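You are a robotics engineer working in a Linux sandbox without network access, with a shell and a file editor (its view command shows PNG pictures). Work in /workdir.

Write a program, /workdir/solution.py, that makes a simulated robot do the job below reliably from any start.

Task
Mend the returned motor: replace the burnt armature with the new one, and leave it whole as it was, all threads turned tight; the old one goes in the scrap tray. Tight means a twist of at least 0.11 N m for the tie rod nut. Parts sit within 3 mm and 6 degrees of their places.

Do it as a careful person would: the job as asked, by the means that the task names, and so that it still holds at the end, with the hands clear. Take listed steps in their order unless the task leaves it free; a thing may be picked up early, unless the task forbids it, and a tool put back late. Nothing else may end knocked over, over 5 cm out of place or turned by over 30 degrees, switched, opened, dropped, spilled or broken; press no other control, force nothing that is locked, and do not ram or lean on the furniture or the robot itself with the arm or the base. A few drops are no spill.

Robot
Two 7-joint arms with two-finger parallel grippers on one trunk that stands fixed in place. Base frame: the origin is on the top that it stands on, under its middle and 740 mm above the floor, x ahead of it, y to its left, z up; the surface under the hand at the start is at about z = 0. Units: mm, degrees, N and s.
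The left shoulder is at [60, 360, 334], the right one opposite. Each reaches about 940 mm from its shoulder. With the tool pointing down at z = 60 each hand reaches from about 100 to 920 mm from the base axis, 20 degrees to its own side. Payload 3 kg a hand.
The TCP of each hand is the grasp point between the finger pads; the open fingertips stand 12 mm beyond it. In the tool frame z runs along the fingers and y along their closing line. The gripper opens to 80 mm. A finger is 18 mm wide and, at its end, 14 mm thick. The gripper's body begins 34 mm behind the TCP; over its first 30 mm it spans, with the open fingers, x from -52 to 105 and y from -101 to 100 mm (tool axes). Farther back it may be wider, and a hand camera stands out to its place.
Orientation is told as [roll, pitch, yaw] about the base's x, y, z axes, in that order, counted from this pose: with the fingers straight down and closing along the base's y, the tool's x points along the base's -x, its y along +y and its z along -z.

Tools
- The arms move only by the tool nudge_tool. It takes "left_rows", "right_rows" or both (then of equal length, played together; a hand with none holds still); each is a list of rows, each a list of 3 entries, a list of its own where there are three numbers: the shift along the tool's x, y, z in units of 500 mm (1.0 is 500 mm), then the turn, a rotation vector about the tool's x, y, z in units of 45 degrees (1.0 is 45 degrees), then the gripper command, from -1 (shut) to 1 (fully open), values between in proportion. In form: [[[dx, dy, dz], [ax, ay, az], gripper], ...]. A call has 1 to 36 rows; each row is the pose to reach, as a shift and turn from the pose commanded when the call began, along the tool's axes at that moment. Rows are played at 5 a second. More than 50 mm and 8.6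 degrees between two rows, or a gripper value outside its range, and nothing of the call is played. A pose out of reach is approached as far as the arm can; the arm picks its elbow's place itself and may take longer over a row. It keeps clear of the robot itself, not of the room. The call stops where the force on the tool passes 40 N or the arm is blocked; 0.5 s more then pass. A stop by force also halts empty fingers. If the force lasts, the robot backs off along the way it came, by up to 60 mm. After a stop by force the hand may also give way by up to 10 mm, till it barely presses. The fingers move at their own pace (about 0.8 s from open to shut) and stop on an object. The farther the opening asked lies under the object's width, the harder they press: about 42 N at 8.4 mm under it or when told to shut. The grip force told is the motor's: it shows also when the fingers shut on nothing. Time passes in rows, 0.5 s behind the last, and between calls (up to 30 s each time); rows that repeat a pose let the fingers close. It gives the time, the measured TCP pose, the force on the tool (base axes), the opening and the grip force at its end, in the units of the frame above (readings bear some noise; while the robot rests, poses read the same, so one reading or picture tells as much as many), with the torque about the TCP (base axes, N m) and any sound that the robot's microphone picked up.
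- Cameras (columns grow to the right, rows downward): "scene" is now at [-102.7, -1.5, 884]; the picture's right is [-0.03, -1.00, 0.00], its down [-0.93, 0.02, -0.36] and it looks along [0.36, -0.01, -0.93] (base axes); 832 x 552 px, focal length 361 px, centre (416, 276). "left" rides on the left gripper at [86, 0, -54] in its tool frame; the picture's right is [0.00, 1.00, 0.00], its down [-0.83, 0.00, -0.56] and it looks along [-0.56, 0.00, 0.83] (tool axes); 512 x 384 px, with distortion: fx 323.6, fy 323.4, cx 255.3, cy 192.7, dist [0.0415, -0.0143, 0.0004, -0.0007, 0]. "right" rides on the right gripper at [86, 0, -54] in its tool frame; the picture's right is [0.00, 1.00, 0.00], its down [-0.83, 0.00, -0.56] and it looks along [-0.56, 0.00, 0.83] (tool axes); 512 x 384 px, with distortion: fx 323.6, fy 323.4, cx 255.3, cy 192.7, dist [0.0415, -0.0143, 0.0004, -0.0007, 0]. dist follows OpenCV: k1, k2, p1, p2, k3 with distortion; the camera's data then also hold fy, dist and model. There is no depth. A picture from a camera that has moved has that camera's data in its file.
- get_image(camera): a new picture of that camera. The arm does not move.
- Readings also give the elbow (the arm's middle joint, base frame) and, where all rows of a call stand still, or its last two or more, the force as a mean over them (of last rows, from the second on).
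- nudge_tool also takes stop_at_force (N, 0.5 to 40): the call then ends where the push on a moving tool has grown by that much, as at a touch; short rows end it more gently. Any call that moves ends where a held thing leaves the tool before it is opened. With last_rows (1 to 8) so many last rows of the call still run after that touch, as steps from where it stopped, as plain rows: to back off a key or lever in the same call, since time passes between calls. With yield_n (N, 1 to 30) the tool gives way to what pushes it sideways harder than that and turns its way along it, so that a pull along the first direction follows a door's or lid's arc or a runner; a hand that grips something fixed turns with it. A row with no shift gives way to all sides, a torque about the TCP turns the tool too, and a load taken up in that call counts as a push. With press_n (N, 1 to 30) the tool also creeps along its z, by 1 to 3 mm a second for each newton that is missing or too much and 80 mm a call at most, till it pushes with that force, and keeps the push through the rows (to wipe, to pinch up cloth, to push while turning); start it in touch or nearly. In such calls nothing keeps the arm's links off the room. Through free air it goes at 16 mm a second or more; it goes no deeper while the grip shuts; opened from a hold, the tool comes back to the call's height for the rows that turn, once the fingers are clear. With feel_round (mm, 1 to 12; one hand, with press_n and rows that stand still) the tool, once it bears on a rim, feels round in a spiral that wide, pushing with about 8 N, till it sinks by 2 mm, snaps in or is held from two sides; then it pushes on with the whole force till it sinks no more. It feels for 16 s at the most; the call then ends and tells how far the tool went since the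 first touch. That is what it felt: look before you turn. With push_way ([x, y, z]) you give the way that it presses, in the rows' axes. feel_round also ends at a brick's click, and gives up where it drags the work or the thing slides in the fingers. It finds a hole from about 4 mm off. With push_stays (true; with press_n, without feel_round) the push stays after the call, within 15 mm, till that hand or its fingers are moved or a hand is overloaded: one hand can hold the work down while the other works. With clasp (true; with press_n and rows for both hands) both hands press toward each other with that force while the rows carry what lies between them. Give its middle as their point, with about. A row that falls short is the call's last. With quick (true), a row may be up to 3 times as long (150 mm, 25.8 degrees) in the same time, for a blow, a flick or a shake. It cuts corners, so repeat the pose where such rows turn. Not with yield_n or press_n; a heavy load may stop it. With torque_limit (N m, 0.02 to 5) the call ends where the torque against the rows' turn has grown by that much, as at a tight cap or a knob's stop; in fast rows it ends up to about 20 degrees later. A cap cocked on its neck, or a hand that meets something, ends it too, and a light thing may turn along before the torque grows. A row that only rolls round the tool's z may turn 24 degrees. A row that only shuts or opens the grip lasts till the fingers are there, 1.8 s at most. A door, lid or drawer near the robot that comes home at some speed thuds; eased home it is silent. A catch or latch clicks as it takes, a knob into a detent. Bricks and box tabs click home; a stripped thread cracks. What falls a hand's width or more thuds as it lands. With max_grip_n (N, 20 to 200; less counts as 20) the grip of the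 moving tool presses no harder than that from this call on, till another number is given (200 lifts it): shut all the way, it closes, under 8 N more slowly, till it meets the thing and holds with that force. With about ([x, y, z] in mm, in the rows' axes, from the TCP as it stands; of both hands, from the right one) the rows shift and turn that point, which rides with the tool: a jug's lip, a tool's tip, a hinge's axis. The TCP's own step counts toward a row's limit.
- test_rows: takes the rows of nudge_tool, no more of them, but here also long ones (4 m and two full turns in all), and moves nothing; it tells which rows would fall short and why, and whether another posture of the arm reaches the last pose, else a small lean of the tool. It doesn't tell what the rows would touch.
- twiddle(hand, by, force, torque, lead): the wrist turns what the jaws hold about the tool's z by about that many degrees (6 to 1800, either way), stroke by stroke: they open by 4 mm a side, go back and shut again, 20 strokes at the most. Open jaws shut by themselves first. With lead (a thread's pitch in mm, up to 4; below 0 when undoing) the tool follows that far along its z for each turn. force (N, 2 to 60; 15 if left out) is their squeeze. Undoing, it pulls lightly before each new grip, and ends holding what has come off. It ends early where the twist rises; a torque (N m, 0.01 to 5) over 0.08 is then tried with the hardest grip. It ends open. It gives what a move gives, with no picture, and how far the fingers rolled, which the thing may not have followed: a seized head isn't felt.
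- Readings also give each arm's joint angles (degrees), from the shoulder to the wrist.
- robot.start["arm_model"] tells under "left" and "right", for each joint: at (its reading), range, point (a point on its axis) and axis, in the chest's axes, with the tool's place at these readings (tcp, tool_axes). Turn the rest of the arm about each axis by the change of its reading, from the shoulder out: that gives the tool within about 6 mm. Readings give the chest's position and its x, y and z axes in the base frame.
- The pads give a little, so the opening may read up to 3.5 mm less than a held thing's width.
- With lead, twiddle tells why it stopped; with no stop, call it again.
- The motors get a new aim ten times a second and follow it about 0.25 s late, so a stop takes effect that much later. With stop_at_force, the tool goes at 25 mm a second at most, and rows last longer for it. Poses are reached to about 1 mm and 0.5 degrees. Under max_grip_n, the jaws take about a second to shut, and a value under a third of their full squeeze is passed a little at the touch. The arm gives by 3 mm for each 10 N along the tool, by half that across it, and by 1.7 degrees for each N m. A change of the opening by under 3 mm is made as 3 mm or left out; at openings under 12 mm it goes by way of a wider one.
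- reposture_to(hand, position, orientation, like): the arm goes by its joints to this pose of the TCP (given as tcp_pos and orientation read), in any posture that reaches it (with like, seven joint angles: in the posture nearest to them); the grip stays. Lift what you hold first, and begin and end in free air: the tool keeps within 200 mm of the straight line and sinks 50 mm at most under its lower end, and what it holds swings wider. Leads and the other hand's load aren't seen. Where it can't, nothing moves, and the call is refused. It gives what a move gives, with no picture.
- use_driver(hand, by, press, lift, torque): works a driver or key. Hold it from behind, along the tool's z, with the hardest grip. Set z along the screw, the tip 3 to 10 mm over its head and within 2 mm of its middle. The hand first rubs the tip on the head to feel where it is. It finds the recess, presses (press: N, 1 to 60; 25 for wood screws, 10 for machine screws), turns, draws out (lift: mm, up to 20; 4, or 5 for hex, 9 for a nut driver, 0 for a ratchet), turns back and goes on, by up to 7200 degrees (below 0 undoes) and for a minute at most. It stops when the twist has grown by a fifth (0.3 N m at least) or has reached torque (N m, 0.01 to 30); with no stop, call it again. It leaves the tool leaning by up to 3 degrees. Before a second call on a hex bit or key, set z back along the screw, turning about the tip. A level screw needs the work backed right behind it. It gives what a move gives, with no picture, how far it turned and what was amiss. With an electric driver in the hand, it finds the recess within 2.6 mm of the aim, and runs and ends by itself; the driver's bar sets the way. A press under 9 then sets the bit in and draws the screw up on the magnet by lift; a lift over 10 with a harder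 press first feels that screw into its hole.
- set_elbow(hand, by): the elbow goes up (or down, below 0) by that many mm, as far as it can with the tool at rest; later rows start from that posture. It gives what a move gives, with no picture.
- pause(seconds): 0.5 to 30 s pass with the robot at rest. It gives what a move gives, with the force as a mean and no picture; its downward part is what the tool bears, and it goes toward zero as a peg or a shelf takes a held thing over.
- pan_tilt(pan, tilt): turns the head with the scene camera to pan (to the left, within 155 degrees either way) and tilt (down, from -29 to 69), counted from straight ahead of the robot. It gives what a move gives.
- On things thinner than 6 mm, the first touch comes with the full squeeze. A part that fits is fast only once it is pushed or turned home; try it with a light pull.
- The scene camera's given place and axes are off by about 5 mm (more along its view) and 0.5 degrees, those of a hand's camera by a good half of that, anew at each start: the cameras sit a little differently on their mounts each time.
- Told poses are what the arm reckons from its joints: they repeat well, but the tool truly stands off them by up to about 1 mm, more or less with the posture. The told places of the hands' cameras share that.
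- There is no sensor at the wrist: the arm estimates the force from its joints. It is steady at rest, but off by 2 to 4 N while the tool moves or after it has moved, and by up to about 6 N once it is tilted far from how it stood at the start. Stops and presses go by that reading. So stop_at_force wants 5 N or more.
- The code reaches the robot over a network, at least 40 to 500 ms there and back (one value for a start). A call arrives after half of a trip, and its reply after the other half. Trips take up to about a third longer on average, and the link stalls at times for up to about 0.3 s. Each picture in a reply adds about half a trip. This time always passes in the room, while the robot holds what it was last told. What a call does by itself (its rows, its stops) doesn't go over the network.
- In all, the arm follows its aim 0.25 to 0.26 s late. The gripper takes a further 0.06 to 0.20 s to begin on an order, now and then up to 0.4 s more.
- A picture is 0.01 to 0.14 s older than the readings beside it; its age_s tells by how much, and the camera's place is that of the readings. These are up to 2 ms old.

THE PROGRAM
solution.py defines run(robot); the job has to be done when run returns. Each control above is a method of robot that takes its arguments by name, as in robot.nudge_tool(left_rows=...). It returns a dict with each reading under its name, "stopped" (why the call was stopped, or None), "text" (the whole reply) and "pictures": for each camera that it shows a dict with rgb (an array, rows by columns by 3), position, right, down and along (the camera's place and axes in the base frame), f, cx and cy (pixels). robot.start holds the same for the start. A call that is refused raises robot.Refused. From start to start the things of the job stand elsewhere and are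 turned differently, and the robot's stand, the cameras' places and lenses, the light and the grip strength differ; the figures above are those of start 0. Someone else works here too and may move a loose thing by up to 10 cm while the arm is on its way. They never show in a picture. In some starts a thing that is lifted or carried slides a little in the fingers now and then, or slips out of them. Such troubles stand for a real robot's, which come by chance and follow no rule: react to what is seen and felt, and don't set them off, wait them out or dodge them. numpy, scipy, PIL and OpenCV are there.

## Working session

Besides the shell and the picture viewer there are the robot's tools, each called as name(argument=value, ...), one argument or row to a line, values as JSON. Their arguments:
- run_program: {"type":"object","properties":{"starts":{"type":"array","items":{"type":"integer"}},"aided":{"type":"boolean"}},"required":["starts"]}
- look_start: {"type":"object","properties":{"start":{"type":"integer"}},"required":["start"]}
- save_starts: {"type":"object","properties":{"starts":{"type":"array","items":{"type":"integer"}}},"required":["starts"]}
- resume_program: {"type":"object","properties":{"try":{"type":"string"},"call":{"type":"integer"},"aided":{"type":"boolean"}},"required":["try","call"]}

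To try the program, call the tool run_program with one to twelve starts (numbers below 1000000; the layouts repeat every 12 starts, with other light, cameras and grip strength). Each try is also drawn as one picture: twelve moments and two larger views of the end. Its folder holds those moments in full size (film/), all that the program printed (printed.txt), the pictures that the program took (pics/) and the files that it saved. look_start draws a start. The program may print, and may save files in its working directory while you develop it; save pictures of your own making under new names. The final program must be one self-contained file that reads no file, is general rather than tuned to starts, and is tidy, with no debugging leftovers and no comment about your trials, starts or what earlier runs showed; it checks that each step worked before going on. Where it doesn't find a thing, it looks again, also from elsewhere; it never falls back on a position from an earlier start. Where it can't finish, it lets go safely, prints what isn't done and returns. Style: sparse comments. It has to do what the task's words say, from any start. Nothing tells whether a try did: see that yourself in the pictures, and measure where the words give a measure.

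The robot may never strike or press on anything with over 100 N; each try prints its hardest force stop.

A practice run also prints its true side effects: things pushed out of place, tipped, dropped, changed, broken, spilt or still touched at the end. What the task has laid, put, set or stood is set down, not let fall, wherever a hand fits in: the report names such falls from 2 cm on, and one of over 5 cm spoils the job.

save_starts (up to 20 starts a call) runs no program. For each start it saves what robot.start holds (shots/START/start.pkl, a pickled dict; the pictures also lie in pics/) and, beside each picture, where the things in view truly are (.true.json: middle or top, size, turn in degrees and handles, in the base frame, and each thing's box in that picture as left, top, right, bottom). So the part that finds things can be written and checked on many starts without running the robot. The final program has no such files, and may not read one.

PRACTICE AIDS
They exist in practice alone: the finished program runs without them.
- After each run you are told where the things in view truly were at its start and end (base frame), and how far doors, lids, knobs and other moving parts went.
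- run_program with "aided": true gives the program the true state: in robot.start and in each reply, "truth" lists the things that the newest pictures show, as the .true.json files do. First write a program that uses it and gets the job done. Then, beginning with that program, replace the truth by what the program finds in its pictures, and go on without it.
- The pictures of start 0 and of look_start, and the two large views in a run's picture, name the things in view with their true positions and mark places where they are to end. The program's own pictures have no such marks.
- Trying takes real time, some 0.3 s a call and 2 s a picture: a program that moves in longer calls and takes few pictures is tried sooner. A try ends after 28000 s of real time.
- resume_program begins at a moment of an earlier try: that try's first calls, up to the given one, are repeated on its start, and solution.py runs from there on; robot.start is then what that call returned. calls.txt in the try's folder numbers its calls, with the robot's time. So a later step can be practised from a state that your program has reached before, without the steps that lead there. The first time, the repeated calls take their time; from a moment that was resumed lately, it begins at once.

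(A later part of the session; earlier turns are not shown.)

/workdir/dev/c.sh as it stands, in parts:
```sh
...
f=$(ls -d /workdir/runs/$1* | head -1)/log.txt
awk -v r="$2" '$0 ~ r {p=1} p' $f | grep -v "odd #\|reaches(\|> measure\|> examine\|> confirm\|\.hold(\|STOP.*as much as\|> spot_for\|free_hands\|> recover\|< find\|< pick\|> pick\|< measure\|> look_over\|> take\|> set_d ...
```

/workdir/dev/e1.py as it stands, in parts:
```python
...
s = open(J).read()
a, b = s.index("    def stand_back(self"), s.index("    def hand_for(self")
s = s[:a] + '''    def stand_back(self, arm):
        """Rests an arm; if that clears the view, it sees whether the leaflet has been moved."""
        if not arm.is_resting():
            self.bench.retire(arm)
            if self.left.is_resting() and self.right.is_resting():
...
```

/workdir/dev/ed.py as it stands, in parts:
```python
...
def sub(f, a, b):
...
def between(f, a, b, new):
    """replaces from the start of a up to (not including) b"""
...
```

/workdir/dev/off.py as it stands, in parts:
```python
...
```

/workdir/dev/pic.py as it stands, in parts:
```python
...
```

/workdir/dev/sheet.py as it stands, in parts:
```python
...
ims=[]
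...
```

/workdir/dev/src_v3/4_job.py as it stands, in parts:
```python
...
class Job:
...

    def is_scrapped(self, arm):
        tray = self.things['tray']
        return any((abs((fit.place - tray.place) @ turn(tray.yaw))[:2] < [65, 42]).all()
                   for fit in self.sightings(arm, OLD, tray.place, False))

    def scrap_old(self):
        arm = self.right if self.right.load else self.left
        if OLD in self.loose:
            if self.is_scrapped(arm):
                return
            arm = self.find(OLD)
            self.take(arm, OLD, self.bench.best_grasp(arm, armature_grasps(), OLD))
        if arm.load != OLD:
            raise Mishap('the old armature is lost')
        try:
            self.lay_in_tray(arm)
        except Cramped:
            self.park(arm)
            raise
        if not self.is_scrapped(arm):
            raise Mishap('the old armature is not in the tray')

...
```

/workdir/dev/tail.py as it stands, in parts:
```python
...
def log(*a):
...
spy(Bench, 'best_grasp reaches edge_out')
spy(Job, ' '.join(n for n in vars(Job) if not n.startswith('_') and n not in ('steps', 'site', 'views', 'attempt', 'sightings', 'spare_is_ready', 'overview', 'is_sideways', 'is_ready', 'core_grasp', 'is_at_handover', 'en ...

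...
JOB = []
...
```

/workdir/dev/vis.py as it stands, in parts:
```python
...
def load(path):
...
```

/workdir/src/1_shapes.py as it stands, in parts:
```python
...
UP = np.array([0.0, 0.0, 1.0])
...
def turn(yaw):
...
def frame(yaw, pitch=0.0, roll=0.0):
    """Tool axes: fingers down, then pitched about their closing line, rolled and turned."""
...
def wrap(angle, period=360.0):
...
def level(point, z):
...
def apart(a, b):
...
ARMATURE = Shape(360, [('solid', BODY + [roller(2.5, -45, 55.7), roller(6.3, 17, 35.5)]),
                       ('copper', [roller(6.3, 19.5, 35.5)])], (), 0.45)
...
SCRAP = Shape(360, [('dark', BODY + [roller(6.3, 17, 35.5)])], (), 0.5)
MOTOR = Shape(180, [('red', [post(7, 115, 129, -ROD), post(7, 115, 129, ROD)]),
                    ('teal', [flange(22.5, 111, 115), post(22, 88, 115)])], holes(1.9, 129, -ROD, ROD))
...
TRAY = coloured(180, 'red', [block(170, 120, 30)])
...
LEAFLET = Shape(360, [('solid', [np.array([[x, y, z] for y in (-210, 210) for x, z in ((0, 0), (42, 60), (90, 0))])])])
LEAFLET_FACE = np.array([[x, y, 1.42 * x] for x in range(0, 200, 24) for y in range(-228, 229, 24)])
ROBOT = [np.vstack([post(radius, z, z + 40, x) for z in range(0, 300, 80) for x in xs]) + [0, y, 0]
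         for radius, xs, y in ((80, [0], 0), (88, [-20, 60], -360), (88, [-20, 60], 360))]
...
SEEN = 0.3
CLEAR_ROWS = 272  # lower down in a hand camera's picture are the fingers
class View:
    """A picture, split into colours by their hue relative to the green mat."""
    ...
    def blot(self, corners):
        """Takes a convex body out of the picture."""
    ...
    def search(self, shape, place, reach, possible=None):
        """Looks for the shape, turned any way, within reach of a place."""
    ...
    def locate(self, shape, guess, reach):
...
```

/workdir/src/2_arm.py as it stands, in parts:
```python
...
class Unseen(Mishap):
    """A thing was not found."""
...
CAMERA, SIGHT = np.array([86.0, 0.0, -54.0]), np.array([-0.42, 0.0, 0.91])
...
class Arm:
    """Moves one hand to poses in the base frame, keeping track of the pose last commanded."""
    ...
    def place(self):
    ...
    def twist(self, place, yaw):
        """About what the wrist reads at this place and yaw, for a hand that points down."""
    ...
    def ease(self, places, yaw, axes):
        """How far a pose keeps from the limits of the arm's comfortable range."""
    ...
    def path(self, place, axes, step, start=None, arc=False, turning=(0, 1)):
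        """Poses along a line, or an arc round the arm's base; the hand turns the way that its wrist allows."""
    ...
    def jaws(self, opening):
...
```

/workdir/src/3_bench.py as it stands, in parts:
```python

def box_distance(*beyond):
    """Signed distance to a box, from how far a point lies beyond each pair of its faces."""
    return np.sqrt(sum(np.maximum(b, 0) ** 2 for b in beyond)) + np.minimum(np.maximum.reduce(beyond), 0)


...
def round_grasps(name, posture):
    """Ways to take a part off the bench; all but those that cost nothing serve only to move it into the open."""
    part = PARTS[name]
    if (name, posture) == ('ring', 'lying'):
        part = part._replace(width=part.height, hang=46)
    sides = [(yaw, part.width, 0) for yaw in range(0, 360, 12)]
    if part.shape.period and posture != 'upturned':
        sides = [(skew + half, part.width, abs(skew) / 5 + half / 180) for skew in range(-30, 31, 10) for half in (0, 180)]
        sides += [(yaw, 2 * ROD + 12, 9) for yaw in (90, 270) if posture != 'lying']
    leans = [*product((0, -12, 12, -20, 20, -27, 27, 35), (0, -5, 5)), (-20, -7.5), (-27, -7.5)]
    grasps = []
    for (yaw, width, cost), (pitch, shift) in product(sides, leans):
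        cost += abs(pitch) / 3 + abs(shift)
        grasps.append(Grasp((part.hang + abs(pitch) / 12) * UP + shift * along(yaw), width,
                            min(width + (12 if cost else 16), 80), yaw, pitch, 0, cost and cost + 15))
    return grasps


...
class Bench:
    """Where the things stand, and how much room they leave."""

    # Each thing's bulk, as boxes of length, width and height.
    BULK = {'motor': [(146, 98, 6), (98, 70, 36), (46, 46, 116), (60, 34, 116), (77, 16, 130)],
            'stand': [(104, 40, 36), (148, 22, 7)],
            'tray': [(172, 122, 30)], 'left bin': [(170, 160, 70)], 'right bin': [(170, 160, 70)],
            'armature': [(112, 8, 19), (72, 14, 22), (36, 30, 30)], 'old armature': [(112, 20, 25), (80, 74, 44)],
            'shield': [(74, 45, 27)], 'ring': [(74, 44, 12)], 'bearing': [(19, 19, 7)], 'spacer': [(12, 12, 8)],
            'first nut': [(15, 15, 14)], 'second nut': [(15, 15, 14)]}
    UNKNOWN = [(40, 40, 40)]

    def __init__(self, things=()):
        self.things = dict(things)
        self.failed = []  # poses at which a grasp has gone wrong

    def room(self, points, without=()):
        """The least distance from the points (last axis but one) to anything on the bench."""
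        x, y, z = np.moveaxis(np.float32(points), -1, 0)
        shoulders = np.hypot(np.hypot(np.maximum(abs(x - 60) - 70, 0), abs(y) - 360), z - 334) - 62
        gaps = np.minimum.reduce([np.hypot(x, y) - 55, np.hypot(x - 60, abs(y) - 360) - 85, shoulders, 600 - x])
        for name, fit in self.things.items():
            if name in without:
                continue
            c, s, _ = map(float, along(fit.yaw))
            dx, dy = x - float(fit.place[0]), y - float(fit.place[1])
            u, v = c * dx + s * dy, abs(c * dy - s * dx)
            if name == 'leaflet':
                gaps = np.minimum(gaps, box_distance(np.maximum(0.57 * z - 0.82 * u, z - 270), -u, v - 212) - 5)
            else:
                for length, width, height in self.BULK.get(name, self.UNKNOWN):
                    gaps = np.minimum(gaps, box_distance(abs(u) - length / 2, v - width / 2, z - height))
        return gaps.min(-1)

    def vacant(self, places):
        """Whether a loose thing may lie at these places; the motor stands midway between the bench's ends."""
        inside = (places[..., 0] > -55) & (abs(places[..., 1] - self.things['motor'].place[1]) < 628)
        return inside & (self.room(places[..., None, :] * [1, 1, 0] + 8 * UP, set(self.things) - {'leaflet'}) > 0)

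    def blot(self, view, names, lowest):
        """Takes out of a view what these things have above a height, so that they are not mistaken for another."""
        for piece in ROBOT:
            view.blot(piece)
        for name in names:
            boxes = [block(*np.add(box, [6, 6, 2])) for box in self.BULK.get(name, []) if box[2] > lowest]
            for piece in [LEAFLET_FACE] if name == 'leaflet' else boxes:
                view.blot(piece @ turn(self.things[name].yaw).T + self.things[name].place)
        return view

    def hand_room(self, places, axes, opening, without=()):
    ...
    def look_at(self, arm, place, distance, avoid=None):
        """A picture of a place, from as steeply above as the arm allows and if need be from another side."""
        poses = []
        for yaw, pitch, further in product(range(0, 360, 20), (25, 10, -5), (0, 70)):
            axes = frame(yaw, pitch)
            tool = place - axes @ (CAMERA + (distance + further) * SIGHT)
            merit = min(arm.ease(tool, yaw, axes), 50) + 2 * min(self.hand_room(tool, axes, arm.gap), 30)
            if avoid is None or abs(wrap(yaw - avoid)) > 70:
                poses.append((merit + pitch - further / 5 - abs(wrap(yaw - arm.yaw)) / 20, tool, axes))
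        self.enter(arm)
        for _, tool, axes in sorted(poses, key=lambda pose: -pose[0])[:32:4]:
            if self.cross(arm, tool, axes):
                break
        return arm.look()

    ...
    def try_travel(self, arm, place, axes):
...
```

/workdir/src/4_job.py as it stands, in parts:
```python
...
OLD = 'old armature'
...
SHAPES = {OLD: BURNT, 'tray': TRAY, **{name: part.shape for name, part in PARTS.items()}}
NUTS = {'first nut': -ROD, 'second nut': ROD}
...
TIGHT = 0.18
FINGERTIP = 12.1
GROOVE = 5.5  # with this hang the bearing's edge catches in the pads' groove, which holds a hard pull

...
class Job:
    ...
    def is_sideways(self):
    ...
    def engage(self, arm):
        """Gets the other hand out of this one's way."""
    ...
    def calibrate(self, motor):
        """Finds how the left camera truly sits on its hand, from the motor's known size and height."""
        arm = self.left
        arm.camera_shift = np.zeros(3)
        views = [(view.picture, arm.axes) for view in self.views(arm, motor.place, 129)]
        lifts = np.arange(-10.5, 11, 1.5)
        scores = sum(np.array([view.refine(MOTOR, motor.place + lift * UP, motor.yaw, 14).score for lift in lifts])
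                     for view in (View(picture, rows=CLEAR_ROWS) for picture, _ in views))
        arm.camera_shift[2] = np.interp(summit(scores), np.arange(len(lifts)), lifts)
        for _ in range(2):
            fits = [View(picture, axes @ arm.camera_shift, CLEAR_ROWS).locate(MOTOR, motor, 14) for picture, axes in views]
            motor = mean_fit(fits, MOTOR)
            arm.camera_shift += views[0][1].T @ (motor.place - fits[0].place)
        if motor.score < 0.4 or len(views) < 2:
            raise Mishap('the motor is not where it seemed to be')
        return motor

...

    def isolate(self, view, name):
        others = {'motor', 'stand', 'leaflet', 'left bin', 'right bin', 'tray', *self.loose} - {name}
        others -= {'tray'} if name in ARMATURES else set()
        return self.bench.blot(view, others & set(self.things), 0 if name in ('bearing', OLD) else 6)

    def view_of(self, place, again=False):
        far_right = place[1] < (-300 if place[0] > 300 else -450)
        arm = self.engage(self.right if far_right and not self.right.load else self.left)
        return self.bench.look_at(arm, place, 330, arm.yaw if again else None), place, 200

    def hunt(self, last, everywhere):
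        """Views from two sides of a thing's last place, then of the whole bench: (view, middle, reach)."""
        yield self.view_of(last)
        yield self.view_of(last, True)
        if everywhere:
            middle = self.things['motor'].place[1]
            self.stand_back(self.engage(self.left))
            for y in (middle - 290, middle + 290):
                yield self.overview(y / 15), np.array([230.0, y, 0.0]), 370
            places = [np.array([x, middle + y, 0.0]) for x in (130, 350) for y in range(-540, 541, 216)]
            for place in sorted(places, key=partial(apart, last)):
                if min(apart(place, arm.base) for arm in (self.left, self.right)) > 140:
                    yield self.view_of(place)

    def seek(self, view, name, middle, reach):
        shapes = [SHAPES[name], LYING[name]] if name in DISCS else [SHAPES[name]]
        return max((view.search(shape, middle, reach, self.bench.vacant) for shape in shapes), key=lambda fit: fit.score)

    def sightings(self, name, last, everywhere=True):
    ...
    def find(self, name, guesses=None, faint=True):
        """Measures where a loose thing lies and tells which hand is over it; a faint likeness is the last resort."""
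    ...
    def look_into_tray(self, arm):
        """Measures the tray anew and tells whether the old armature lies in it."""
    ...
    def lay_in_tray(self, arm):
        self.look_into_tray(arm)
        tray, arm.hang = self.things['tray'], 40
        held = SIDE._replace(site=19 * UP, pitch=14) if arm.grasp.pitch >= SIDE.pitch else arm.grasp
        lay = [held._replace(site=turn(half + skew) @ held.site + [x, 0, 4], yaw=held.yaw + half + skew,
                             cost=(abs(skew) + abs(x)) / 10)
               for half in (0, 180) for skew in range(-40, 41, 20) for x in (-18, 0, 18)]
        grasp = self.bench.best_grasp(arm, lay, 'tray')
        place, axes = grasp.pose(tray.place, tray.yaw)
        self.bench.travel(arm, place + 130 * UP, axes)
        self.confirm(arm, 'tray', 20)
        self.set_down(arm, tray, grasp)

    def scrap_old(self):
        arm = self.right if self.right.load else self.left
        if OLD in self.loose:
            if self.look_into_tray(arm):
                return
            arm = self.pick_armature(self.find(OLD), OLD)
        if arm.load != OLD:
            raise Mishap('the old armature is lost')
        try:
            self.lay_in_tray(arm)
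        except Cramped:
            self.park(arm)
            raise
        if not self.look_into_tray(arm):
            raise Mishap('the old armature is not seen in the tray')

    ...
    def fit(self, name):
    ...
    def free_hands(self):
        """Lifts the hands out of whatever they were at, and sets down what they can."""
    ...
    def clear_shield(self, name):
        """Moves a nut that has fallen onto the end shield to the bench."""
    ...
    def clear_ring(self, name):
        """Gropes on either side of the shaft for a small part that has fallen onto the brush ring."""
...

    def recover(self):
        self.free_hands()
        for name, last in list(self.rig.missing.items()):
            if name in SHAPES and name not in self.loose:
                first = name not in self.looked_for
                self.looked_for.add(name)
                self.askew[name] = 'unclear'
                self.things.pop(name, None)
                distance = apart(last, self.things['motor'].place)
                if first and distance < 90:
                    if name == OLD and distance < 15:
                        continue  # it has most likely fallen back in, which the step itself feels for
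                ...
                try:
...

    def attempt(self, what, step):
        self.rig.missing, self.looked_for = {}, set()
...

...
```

```bash
cd /workdir && grep -n -E "####|truth new armature|truth returned|==== STEP 10|best_grasp|!! (fit|hand_over_old)" runs/069_start209/log.txt | sed 's/  */ /g; s/\.0\b//g' | cut -c1-150 | tail -42 | head -30; echo; grep -n -E "####|truth new armature|truth scrap|best_grasp|> set_down|!! " runs/069_start214/log.txt | sed 's/  */ /g; s/\.0\b//g' | cut -c1-250 | head -14
```

```text
21: truth returned motor leaflet [510, -77, 133] yaw -93 tilt 0
51: best_grasp(L [248] armature) -> Grasp([ 0. 0. 17.5] [30. 50. 10. 0. 0. 1.25]) 
82: best_grasp(L [248] armature) -> Grasp([31. 0. 17.5] [ 12.5 40.5 -20. 0. 0. 6.5]) 
107: truth new armature [297, -9, 15] yaw 120 tilt 90
178: #### DROP first nut left [ 301. -137. 170.] gap 0
311: !! hand_over_old() the old armature slipped out of the left hand 
414: best_grasp(R [30] tray) -> Grasp([ 0. 0. 23.] [ 30. 46. 360. 14. 0. 0.]) 
428: ==== STEP 10 fit the armature after call 340 t 736.9
473: !! fit(armature) the armature slipped out of the right hand 
506: ==== STEP 10 fit the armature after call 395 t 837.1
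545: #### DROP armature right [ 428. -359. 310.] gap 0
548: !! fit(armature) the armature slipped out of the right hand 
567: ==== STEP 10 fit the armature after call 428 t 899.8
580: !! fit(armature) the armature is not on the motor 
624: ==== STEP 10 fit the armature after call 471 t 977.9
662: !! best_grasp(R [248] armature) the right hand has no room at the armature 
669: !! best_grasp(L [248] armature) the left hand has no room at the armature 
675: !! fit(armature) the left hand has no room at the armature 
680: ==== STEP 10 fit the armature after call 503 t 1034.1
714: !! best_grasp(R [248] armature) the right hand has no room at the armature 
721: !! best_grasp(L [248] armature) the left hand has no room at the armature 
727: !! fit(armature) the left hand has no room at the armature 
732: ==== STEP 10 fit the armature after call 530 t 1086.8
766: !! best_grasp(R [248] armature) the right hand has no room at the armature 
773: !! best_grasp(L [248] armature) the left hand has no room at the armature 
779: !! fit(armature) the left hand has no room at the armature 
784: ==== STEP 10 fit the armature after call 557 t 1135.5
818: !! best_grasp(R [248] armature) the right hand has no room at the armature 
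825: !! best_grasp(L [248] armature) the left hand has no room at the armature 
831: !! fit(armature) the left hand has no room at the armature 

14: truth new armature [99, -171, 15] yaw 165 tilt 90
20: truth scrap tray [203, 109, 4] yaw -98 tilt None
22: truth scrap tray [203, 109, 15] yaw -98 tilt 0
49: best_grasp(L [248] armature) -> Grasp([31. 0. 22.98] [ 12.5 40.5 -20. 0. 12. 10.5]) 
64: > set_down(L Fit(12.77 [352. 66. 0.] 150) Grasp([31. 0. 22.98] [12.5 40.5 0. 0. 12. 10.5]))
66: !! set_down(L Fit(12.77 [352. 66. 0.] 150) Grasp([31. 0. 22.98] [12.5 40.5 0. 0. 12. 10.5])) the armature slipped out of the left hand 
67: !! park(L) the armature slipped out of the left hand 
68: !! lay_ready(armature) the armature slipped out of the left hand 
69: !! plan_bench() the armature slipped out of the left hand 
81: truth new armature [199, 70, 19] yaw -45 tilt 90
82: truth scrap tray [198, 110, 4] yaw -98 tilt None
83: truth scrap tray [198, 110, 15] yaw -98 tilt 0
131: !! find(armature <generator object Job.sightings at 0x7f363af30760> False) the armature is not in sight 
135: !! lay_ready(armature) the armature is lost 
```

```bash
cd /workdir && sed -n 545,662p runs/069_start209/log.txt | grep -E "search|look\(|view_of\(|find|locate|examine" | sed 's/ -> None//; s/ e\[[^]]*\]//; s/ T[-0-9.]* / /; s/<bound[^)]*)/)/; s/<generator[^>]*>//; s/  */ /g; s/\[ /[/g; s/\.0\b//g; s/ F\[[^]]*\]//' | cut -c1-140 | tail -32; A=$(python dev/pic.py 069_start209 "!! best_grasp.R" 1); B=$(python dev/pic.py 069_start214 "truth new armature .199" 3); echo $A $B; python dev/sheet.py /tmp/a.png 2 1.1 0 $A $B
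```

```text
 !! find(armature False) the armature is not in sight 
 > find(armature True)
 > view_of([428.2 -358.6 0. ])
 R.look() -> | #450 t943 p[418.4 -302.4 245.9] ypr[100. 24.8 -0.3] gap 0/20 j[0 18 -22 -67]
 search(ARMATURE [428.2 -358.6 0. ] 200 ) -> Fit(0.02 [513.13 -296.84 0. ] 23.6) 
 > view_of([428.2 -358.6 0. ] True)
 R.look() -> | #453 t947 p[419.8 -362.2 251.5] ypr[20. 10.1 0. ] gap 0/20 j[-12 14 2 -21]
 search(ARMATURE [428.2 -358.6 0. ] 200 ) -> Fit(0.02 [494.19 -295.9 0. ] 26) 
 search(ARMATURE [230. -441.08 0. ] 370 ) -> Fit(0.38 [477.29 -794.55 0. ] 304.7) 
 > examine(R armature Fit(0.38 [477.29 -794.55 0. ] 304.7))
 R.look() -> | #465 t968 p[467.5 -850.2 134.4] ypr[-100. 25.2 0.3] gap 0/20 j[-50 -6 22 33]
 search(ARMATURE [477.29 -794.55 0. ] 110 ) -> Fit(0.43 [551.7 -765.27 0. ] 182.3) 
 R.look() -> | #468 t976 p[503.1 -766.4 207.7] ypr[-0.1 -5. 0.2] gap 0/20 j[-49 6 2 -45]
 search(ARMATURE [551.7 -765.27 0. ] 110 ) -> Fit(0.52 [552.81 -763.89 0. ] 179.7) 
 R.look() -> | #471 t978 p[523.6 -764. 192.1] ypr[-0.1 -4.9 0.2] gap 0/20 j[-47 6 2 -43]
 search(ARMATURE [552.81 -763.89 0. ] 14) -> Fit(0.27 [534.4 -759.54 0. ] 334.5) 
 locate(ARMATURE Fit(0.52 [552.81 -763.89 0. ] 179.7) 14) -> Fit(0.27 [529.26 -758.1 0. ] 334.3) 
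 < examine -> Fit(0.52 [552.81 -763.89 0. ] 179.7) {'old armature': 'unclear', 'armature': 'unclear'}
 < find -> R {'old armature': 'unclear', 'armature': 'unclear'}
 L.look() -> | #481 t994 p[211.1 -151.5 177.2] ypr[-28.6 0.1 0.1] gap 0/22 j[64 9 -2 46]
 locate(RODS Fit(0.85 [209.94 -151.08 0. ] -89.5) 8.00) -> Fit(0.90 [209.64 -150.94 0. ] -89.4) 
 L.look() -> | #484 t1000 p[210.1 -151.2 178.2] ypr[150.8 0. 0.2] gap 0/22 j[46 27 -8 -130]
 locate(RODS Fit(0.90 [209.64 -150.94 0. ] -89.4) 8.00) -> Fit(0.84 [209.97 -150.97 0. ] -89.3) 
 > find(armature)
 > examine(R armature Fit(0.52 [552.81 -763.89 0. ] 179.7))
 R.look() -> | #493 t1017 p[503.8 -764.9 207. ] ypr[-0.2 -5. 0. ] gap 0/20 j[-30 -12 10 -49]
 search(ARMATURE [552.81 -763.89 0. ] 110 ) -> Fit(0.51 [557.67 -763.46 0. ] 180.7) 
 R.look() -> | #496 t1019 p[528.5 -764.1 192.2] ypr[-0.1 -5. -0.1] gap 0/20 j[-29 -12 10 -48]
 search(ARMATURE [557.67 -763.46 0. ] 14) -> Fit(0.26 [539.25 -760.86 0. ] 334.5) 
 locate(ARMATURE Fit(0.51 [557.67 -763.46 0. ] 180.7) 14) -> Fit(0.27 [573.4 -768.52 0. ] 179.2) 
 < examine -> Fit(0.51 [557.67 -763.46 0. ] 180.7) {'old armature': 'unclear', 'armature': 'unclear'}
 < find -> R {'old armature': 'unclear', 'armature': 'unclear'}
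/workdir/runs/069_start209/pics/546_right.png /workdir/runs/069_start214/pics/057_left.png /workdir/runs/069_start214/pics/068_right.png /workdir/runs/069_start214/pics/084_left.png
```

View /tmp/a.png

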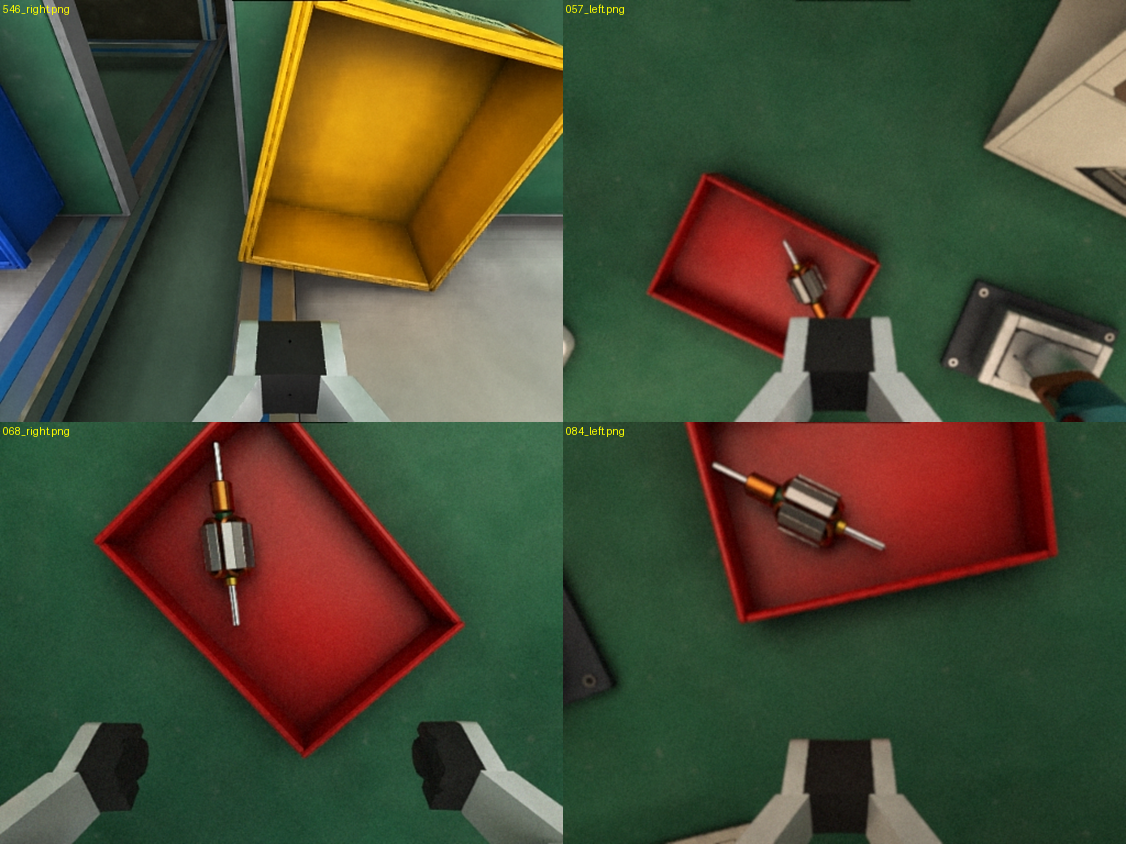

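```bash
cd /workdir && python - <<'E'
import json,glob
for t in json.load(open(glob.glob('shots/1/pics/*scene*.true.json')[0])) if isinstance(json.load(open(glob.glob('shots/1/pics/*scene*.true.json')[0])),list) else json.load(open(glob.glob('shots/1/pics/*scene*.true.json')[0])).values():
    print(str(t)[:600])
E
cat > dev/t4.py <<'E'
import sys; sys.path.insert(0,'dev')
from vis import load
from off import *
ims=[]
for f in ('057_left','068_right','084_left'):
    p=load('runs/069_start214/pics/%s.png'%f); v=View(p,0,CLEAR_ROWS)
    m=v.colours['solid']*(1-v.colours['red'])
    ims.append(np.hstack([p['rgb']]+[np.dstack([np.uint8(255*x)]*3) for x in (m,v.colours['copper'],v.colours['brown'])]))
    v.colours['solid']=m
    print(v.search(ARMATURE,np.array([200,70,4.]),110))
cv2.imwrite('/tmp/a.png',cv2.resize(np.vstack(ims)[...,::-1],None,fx=.65,fy=.65,interpolation=cv2.INTER_AREA))
E
python dev/t4.py; cat dev/fp.py
```

```text
0.0
[{'name': 'motor housing', 'centre': [210.0, -150.0, 76.0], 'size': [76.0, 48.0, 92.0], 'yaw': -90.0, 'tilt': 0, 'foot_top_z': [30.0, 122.0], 'box': [420, 331, 449, 348]}, {'name': 'new armature', 'centre': [317.0, -256.0, 15.0], 'size': [30.0, 30.0, 100.0], 'yaw': 134.0, 'tilt': 90, 'foot_top_z': [0.0, 30.0], 'box': [450, 287, 466, 312]}, {'name': 'brush ring', 'centre': [210.0, -150.0, 82.0], 'size': [74.0, 44.0, 12.0], 'yaw': -90.0, 'tilt': 0, 'foot_top_z': [76.0, 88.0], 'box': [422, 327, 449, 340]}, {'name': 'end shield', 'centre': [210.0, -150.0, 101.0], 'size': [74.0, 45.0, 27.0], 'yaw':
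Fit(score=0.408287912607193, place=array([195.7,  67.6,   4. ]), yaw=np.float64(45.15611171722412))
Fit(score=0.6120810508728027, place=array([203.4,  73. ,   4. ]), yaw=np.float64(225.0348892211914))
Fit(score=0.6175311803817749, place=array([203. ,  73.2,   4. ]), yaw=np.float64(224.8975887298584))
# false-positive levels of the wide search, per shape, on saved pictures
import sys, re, glob, pickle
sys.path.insert(0, '/workdir/dev')
from vis import load
from off import *
from pic import looks
import bisect
def job_at(state):
    j = Job.__new__(Job); j.bench = Bench({k: Fit(*v) for k, v in state['things'].items()}); j.things = j.bench.things
    j.loose = set(state['rest']['loose']); return j
if __name__ == '__main__':
  out = {}
  for run in sorted(glob.glob('/workdir/runs/' + sys.argv[1])):
    states = {k: pickle.loads(v) for k, v in pickle.load(open(run + '/states.pkl', 'rb')).items()}
    lines = open(run + '/log.txt').read().split('\n')
    if any('!!' in l for l in lines): continue
    steps = [(i + 1, int(l.split()[2])) for i, l in enumerate(lines) if '==== STEP' in l]
    for n, f in looks(run):
        k = [s for i, s in steps if i <= n][-1]
        if k < 10 or k > 16 or not f: continue
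        pic = load(f)
        for name in ('bearing', 'spacer', 'first nut', 'ring', 'shield', 'armature', OLD):
            j = job_at(states[k])
            v = j.isolate(View(pic, rows=CLEAR_ROWS), name)
            j.bench.blot(v, [x for x in (name, 'tray') if x in j.things], 0)
            o, a = v.origin, v.axes[2] - 0.1 * v.axes[1]
            mid = o - a * o[2] / a[2]
            fit = v.search(SHAPES[name], mid, 130, j.bench.vacant)
            out.setdefault(name, []).append((round(fit.score, 2), f[14:], fit.place[:2].round()))
  for name, v in out.items():
    v.sort(key=lambda r: -r[0]); print(name, len(v), [r[0] for r in v[:12]]); [print('    ', r) for r in v[:3]]
```

View /tmp/a.png

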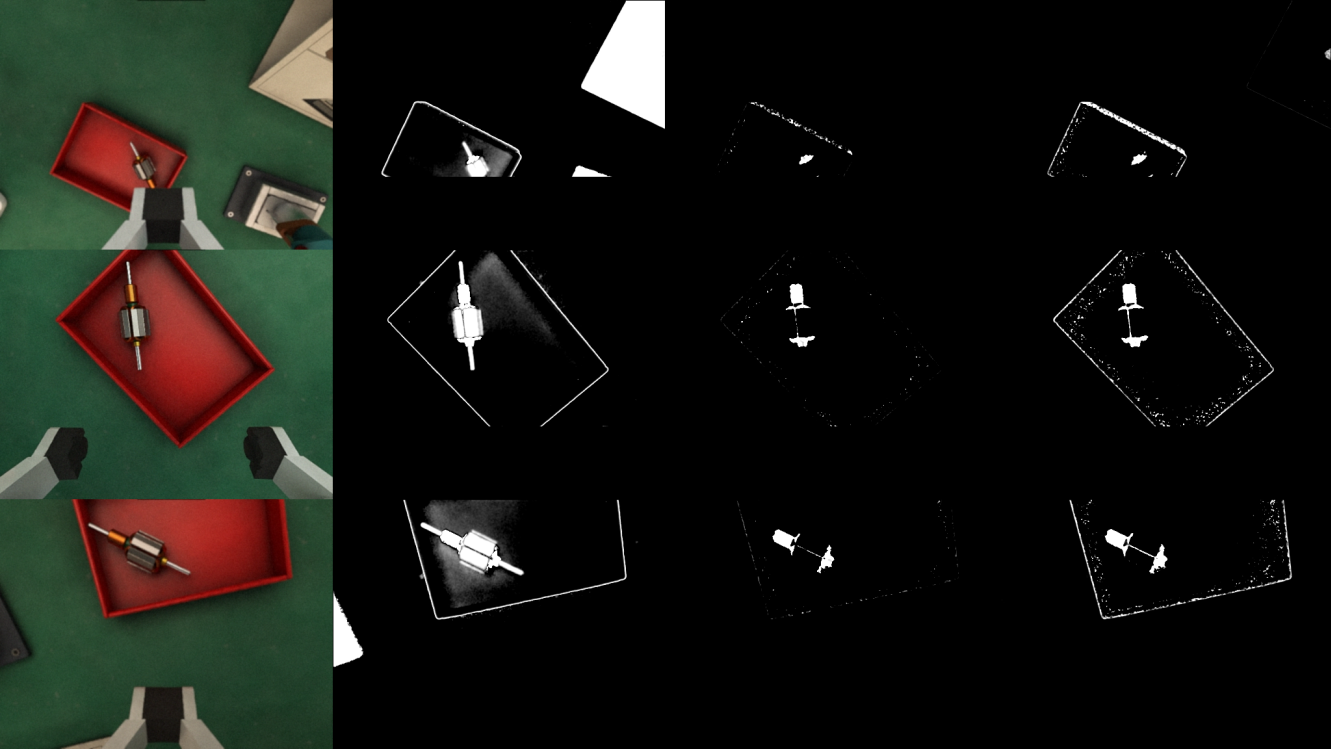

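```bash
cd /workdir && grep -h -o '"name": "parts bin"[^}]*' shots/1/pics/*scene*.true.json | head -2; python - <<'E'
import json,glob
d=json.load(open(glob.glob('shots/1/pics/*scene*.true.json')[0]))
for v in d.values():
    if isinstance(v,list):
        for t in v:
            if isinstance(t,dict) and any(k in t['name'] for k in ('bin','tray','leaf')): print({k:t[k] for k in t if k in('name','centre','size')})
import sys; sys.path.insert(0,'dev')
from ed import *
sub(S, """LEAFLET_FACE = np.array([[x, y, 1.42 * x] for x in range(0, 200, 24) for y in range(-228, 229, 24)])
""", """LEAFLET_HULL = np.array([[x, y, z] for x in range(0, 200, 24) for y in range(-228, 229, 24) for z in (0, 1.42 * x)])
""")
sub(B, """            elif""" if False else """            else:
                for length, width, height in self.BULK.get(name, self.UNKNOWN):
""", """            elif name == 'tray' and any(self.things[other].place[2] > 0 for other in without if other in self.things):
                gaps = np.minimum(gaps, box_distance(-np.maximum(abs(u) - 82, v - 57), z - 30))  # its walls, from within
            else:
                for length, width, height in self.BULK.get(name, self.UNKNOWN):
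""")
sub(B, """        return inside & (self.room(places[..., None, :] * [1, 1, 0] + 8 * UP, set(self.things) - {'leaflet'}) > 0)
""", """        others = set(self.things) - {'leaflet', *BINS}
        return inside & (self.room(places[..., None, :] * [1, 1, 0] + 8 * UP, others) > 0)

    def in_tray(self, places, margin=0.0):
        tray = self.things['tray']
        return (abs((places - tray.place) @ turn(tray.yaw))[..., :2] + margin < [83, 58]).all(-1)
""")
sub(B, """            for piece in [LEAFLET_FACE] if name == 'leaflet' else boxes:
""", """            for piece in [LEAFLET_HULL] if name == 'leaflet' else boxes:
""")
sub(B, """            'tray': [(172, 122, 30)], 'left bin': [(170, 160, 70)], 'right bin': [(170, 160, 70)],
""", """            'tray': [(172, 122, 30)], **dict.fromkeys(BINS, [(196, 186, 75)]),
""")
sub(B, """

def box_distance(""", """

BINS = 'left bin', 'right bin'


def box_distance(""")
sub(B, """        for yaw, pitch, further in product(range(0, 360, 20), (25, 10, -5), (0, 70)):
            axes = frame(yaw, pitch)
            tool = place - axes @ (CAMERA + (distance + further) * SIGHT)
            merit = min(arm.ease(tool, yaw, axes), 50) + 2 * min(self.hand_room(tool, axes, arm.gap), 30)
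            if avoid is None or abs(wrap(yaw - avoid)) > 70:
""", """        for yaw, pitch, further in product(range(0, 360, 20), (25, 10, -5), (0, 70, 140)):
            axes = frame(yaw, pitch)
            tool = place - axes @ (CAMERA + (distance + further) * SIGHT)
            room = self.hand_room(tool, axes, arm.gap)
            merit = min(arm.ease(tool, yaw, axes), 50) + 2 * min(room, 35)
            if room > 15 and (avoid is None or abs(wrap(yaw - avoid)) > 70):
""")
between(J, "    def isolate(self, view, name):", "    def view_of(", '''    def isolate(self, view, name):
        """Hides what could be mistaken for a thing; some things can be told from the tray that they lie in."""
        others = {'motor', 'stand', 'leaflet', *BINS, *self.loose} - {name}
        others |= {'tray'} if name in (*NUTS, 'bearing') else set()
        view.colours['solid'] *= 1 - view.colours['red']
        return self.bench.blot(view, others & set(self.things), 0 if name in ('bearing', OLD) else 6)

''')
sub(J, """        return max((view.search(shape, middle, reach, self.bench.vacant) for shape in shapes), key=lambda fit: fit.score)
""", """        fit = max((view.search(shape, middle, reach, self.bench.vacant) for shape in shapes), key=lambda fit: fit.score)
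        return fit._replace(place=level(fit.place, TRAY_FLOOR if 'tray' in self.things and self.bench.in_tray(fit.place) else 0))
""")
E
grep -n "def look_into_tray" -A16 src/4_job.py
```

```text
"name": "parts bin", "centre": [545.0, -670.0, 35.0], "size": [140.0, 160.0, 70.0], "yaw": -90.0, "tilt": 0, "foot_top_z": [0.0, 70.0], "box": [520, 198, 584, 243]
{'name': 'scrap tray', 'size': [158.0, 108.0]}
{'name': 'returned motor leaflet', 'centre': [504.0, -189.0, 133.0], 'size': [420.0, 193.0, 265.0]}
{'name': 'parts bin', 'centre': [545.0, -670.0, 35.0], 'size': [140.0, 160.0, 70.0]}
{'name': 'scrap tray', 'centre': [251.0, 192.0, 15.0], 'size': [170.0, 120.0, 30.0]}
623:    def look_into_tray(self, arm):
624-        """Measures the tray anew and tells whether the old armature lies in it."""
625-        view = self.bench.look_at(self.engage(arm), self.things['tray'].place, 330)
626-        tray = view.search(TRAY, self.things['tray'].place, 140)
627-        if tray.score > SEEN:
628-            self.things['tray'] = tray
629-        else:
630-            tray = self.things['tray']
631-
632-        def inside(places):
633-            return (abs((places - tray.place) @ turn(tray.yaw))[..., :2] < [68, 46]).all(-1)
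634-
635-        return view.search(SCRAP, tray.place + 4 * UP, 70, inside).score > SCRAP.least
636-
637-    def lay_in_tray(self, arm):
638-        self.look_into_tray(arm)
639-        tray, arm.hang = self.things['tray'], 40
```

```bash
cd /workdir && python - <<'E'
import sys; sys.path.insert(0,'dev')
from ed import *
sub(B, """                gaps = np.minimum(gaps, box_distance(-np.maximum(abs(u) - 82, v - 57), z - 30))  # its walls, from within
""", """                gaps = np.minimum(gaps, box_distance(np.minimum(79 - abs(u), 54 - v), z - 30))  # its walls, from within
""")
sub(B, """        tray = self.things['tray']
        return (abs((places - tray.place) @ turn(tray.yaw))[..., :2] + margin < [83, 58]).all(-1)
""", """        tray = self.things.get('tray')
        return tray and (abs((places - tray.place) @ turn(tray.yaw))[..., :2] + margin < [79, 54]).all(-1)
""")
sub(J, """TRAY_FLOOR if 'tray' in self.things and self.bench.in_tray(fit.place) else 0))""", """TRAY_FLOOR if self.bench.in_tray(fit.place) else 0))""")
sub(J, "FINGERTIP = 12.1\n", "FINGERTIP, TRAY_FLOOR = 12.1, 4.0\n")
between(J, "    def look_into_tray(self, arm):", "        tray, arm.hang = self.things['tray'], 40", '''    def is_scrapped(self, arm):
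        view = self.view_tray(arm)
        floor = level(self.things['tray'].place, TRAY_FLOOR)
        return view.search(SCRAP, floor, 70, partial(self.bench.in_tray, margin=9)).score > SCRAP.least

    def lay_in_tray(self, arm):
        self.view_tray(arm)
''')
sub(J, "            if self.look_into_tray(arm):\n", "            if self.is_scrapped(arm):\n")
sub(J, "        if not self.look_into_tray(arm):\n", "        if not self.is_scrapped(arm):\n")
sub(J, "held.site + [x, 0, 4]", "held.site + [x, 0, TRAY_FLOOR]")
sub(J, "    def hunt(self, last, everywhere):", '''    def view_tray(self, arm):
        """Measures the tray anew, and gives the view."""
        view = self.bench.look_at(self.engage(arm), self.things['tray'].place, 330)
        tray = view.search(TRAY, self.things['tray'].place, 140)
        if tray.score > SEEN:
            self.things['tray'] = tray
        return view

    def hunt(self, last, everywhere):''')
between(J, "    def recover(self):", "    def attempt(self", '''    def regain(self, name, last):
        """Seeks a thing that has gone astray: the first time only close by, and with no faint likeness."""
        first, distance = name not in self.looked_for, apart(last, self.things['motor'].place)
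        self.looked_for.add(name)
        self.askew[name] = 'unclear'
        self.things.pop(name, None)
        if first:
            if name == OLD and distance < 15:
                raise Unseen('it may have fallen back into the motor')
            if name in NUTS and distance < 90:
                self.clear_shield(name)
            if name in ('spacer', 'bearing') and distance < 90 and 'armature' not in self.loose:
                self.clear_ring(name)
            if name not in self.loose and apart(last, self.things['tray'].place) < 300:
                self.view_tray(self.left)
        self.find(name, None if name in self.loose else self.sightings(name, last, not first), not first)
        self.loose.add(name)
        self.fell_at = self.things[name].place

    def recover(self):
        """What is not found may have fallen back into its place, which the next go at the step feels for."""
        self.free_hands()
        for name, last in list(self.rig.missing.items()):
            try:
                if name in SHAPES and name not in self.loose:
                    self.regain(name, last)
            except Unseen:
                continue
            self.looked_for.discard(name)
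            del self.rig.missing[name]

''')
E
git diff --stat 2>/dev/null; diff dev/src_v11/4_job.py src/4_job.py | grep -c '^[<>]'; awk 'length>122{print FILENAME": "FNR": "length}' src/*.py; python - <<'E'
import pickle,sys
sys.path.insert(0,'/workdir/dev')
from off import *
for s in (204,209,211,215):
    st=pickle.loads(pickle.load(open('/workdir/runs/069_start%d/states.pkl'%s,'rb'))[1])
    print(s,{k:(round(v[0],2),v[1][:2].round()) for k,v in st['things'].items() if 'bin' in k or k=='motor'})
E
```

```text
103
src/3_bench.py: 44: 123
src/4_job.py: 207: 123
204 {'motor': (0.72, array([209.,  -1.])), 'left bin': (0.54, array([536., 516.])), 'right bin': (0.45, array([ 534., -521.]))}
209 {'motor': (0.69, array([ 210., -151.])), 'left bin': (0.54, array([540., 367.])), 'right bin': (0.46, array([ 540., -674.]))}
211 {'motor': (0.71, array([210.,  50.])), 'left bin': (0.52, array([536., 566.])), 'right bin': (0.45, array([ 537., -467.]))}
215 {'motor': (0.64, array([210., -51.])), 'left bin': (0.54, array([548., 473.])), 'right bin': (0.47, array([ 535., -566.]))}
```

```bash
cd /workdir && sed -n 44p src/3_bench.py; sed -n 207p src/4_job.py; cat > dev/x_tray.py <<'E'

# ---- dev: practice drops into the tray, and of the old armature back into the motor ----
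RNG, DONE = [], set()
def rng(job):
    if not RNG:
        RNG.append(np.random.default_rng(int(abs(job.rig.robot.start['left_tcp_pos'][0]) * 100) + 5))
    return RNG[0]
def let_fall(job, arm):
    log('#### DROP', arm.load, arm.name, arm.place.round())
    arm.jaws(arm.gap + 10)
    arm.jaws(0)
def into_tray(job, arm):
    name = arm.load
    if name in DONE or name not in ('armature', 'ring', 'spacer', 'shield'):
        return
    DONE.add(name)
    r = rng(job)
    if name != 'armature' and (r.random() > 0.4 or 'small' in DONE):
        return
    if name != 'armature':
        DONE.add('small')
    tray = job.things['tray']
    place = tray.place + turn(tray.yaw) @ [r.uniform(-45, 45), r.uniform(-22, 22), r.uniform(55, 90) + arm.hang]
    job.engage(arm)
    for _ in range(6):
        if job.bench.try_travel(arm, place, frame(-arm.twist(place, 0) + r.uniform(-80, 80))):
            return let_fall(job, arm)
_park, _present, _rise = Job.park, Job.present, Arm.rise
def park(self, arm, next_use=None):
    into_tray(self, arm)
    _park(self, arm, next_use)
def present(self):
    if self.right.load == 'armature' and not self.is_sideways():
        into_tray(self, self.right)
    _present(self)
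def rise(self, z, step=20.0):
    if self.load == OLD and self.name == 'left' and z == 170 and OLD not in DONE:
        DONE.add(OLD)
        if rng(JOB[0]).random() < 0.5:
            _rise(self, self.aim[2] + rng(JOB[0]).uniform(8, 45), step)
            let_fall(JOB[0], self)
    _rise(self, z, step)
Job.park, Job.present, Arm.rise = park, present, rise
E
python - <<'E'
import sys; sys.path.insert(0,'dev')
from ed import *
sub(B, "        sides = [(skew + half, part.width, abs(skew) / 5 + half / 180) for skew in range(-30, 31, 10) for half in (0, 180)]\n",
"        sides = [(skew + half, part.width, abs(skew) / 5 + half / 180)\n                 for skew in range(-30, 31, 10) for half in (0, 180)]\n")
sub(J, """            fits = [View(picture, axes @ arm.camera_shift, CLEAR_ROWS).locate(MOTOR, motor, 14) for picture, axes in views]
""", """            fits = [View(picture, axes @ arm.camera_shift, CLEAR_ROWS).locate(MOTOR, motor, 14)
                    for picture, axes in views]
""")
E
sed -i "s/'hunt', 'isolate', 'seek')/'hunt', 'isolate', 'seek', 'stand_back')/" dev/tail.py; python dev/build.py last=10 extra=dev/x_tray.py
```

```text
        sides = [(skew + half, part.width, abs(skew) / 5 + half / 180) for skew in range(-30, 31, 10) for half in (0, 180)]
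            fits = [View(picture, axes @ arm.camera_shift, CLEAR_ROWS).locate(MOTOR, motor, 14) for picture, axes in views]
1951 lines
```

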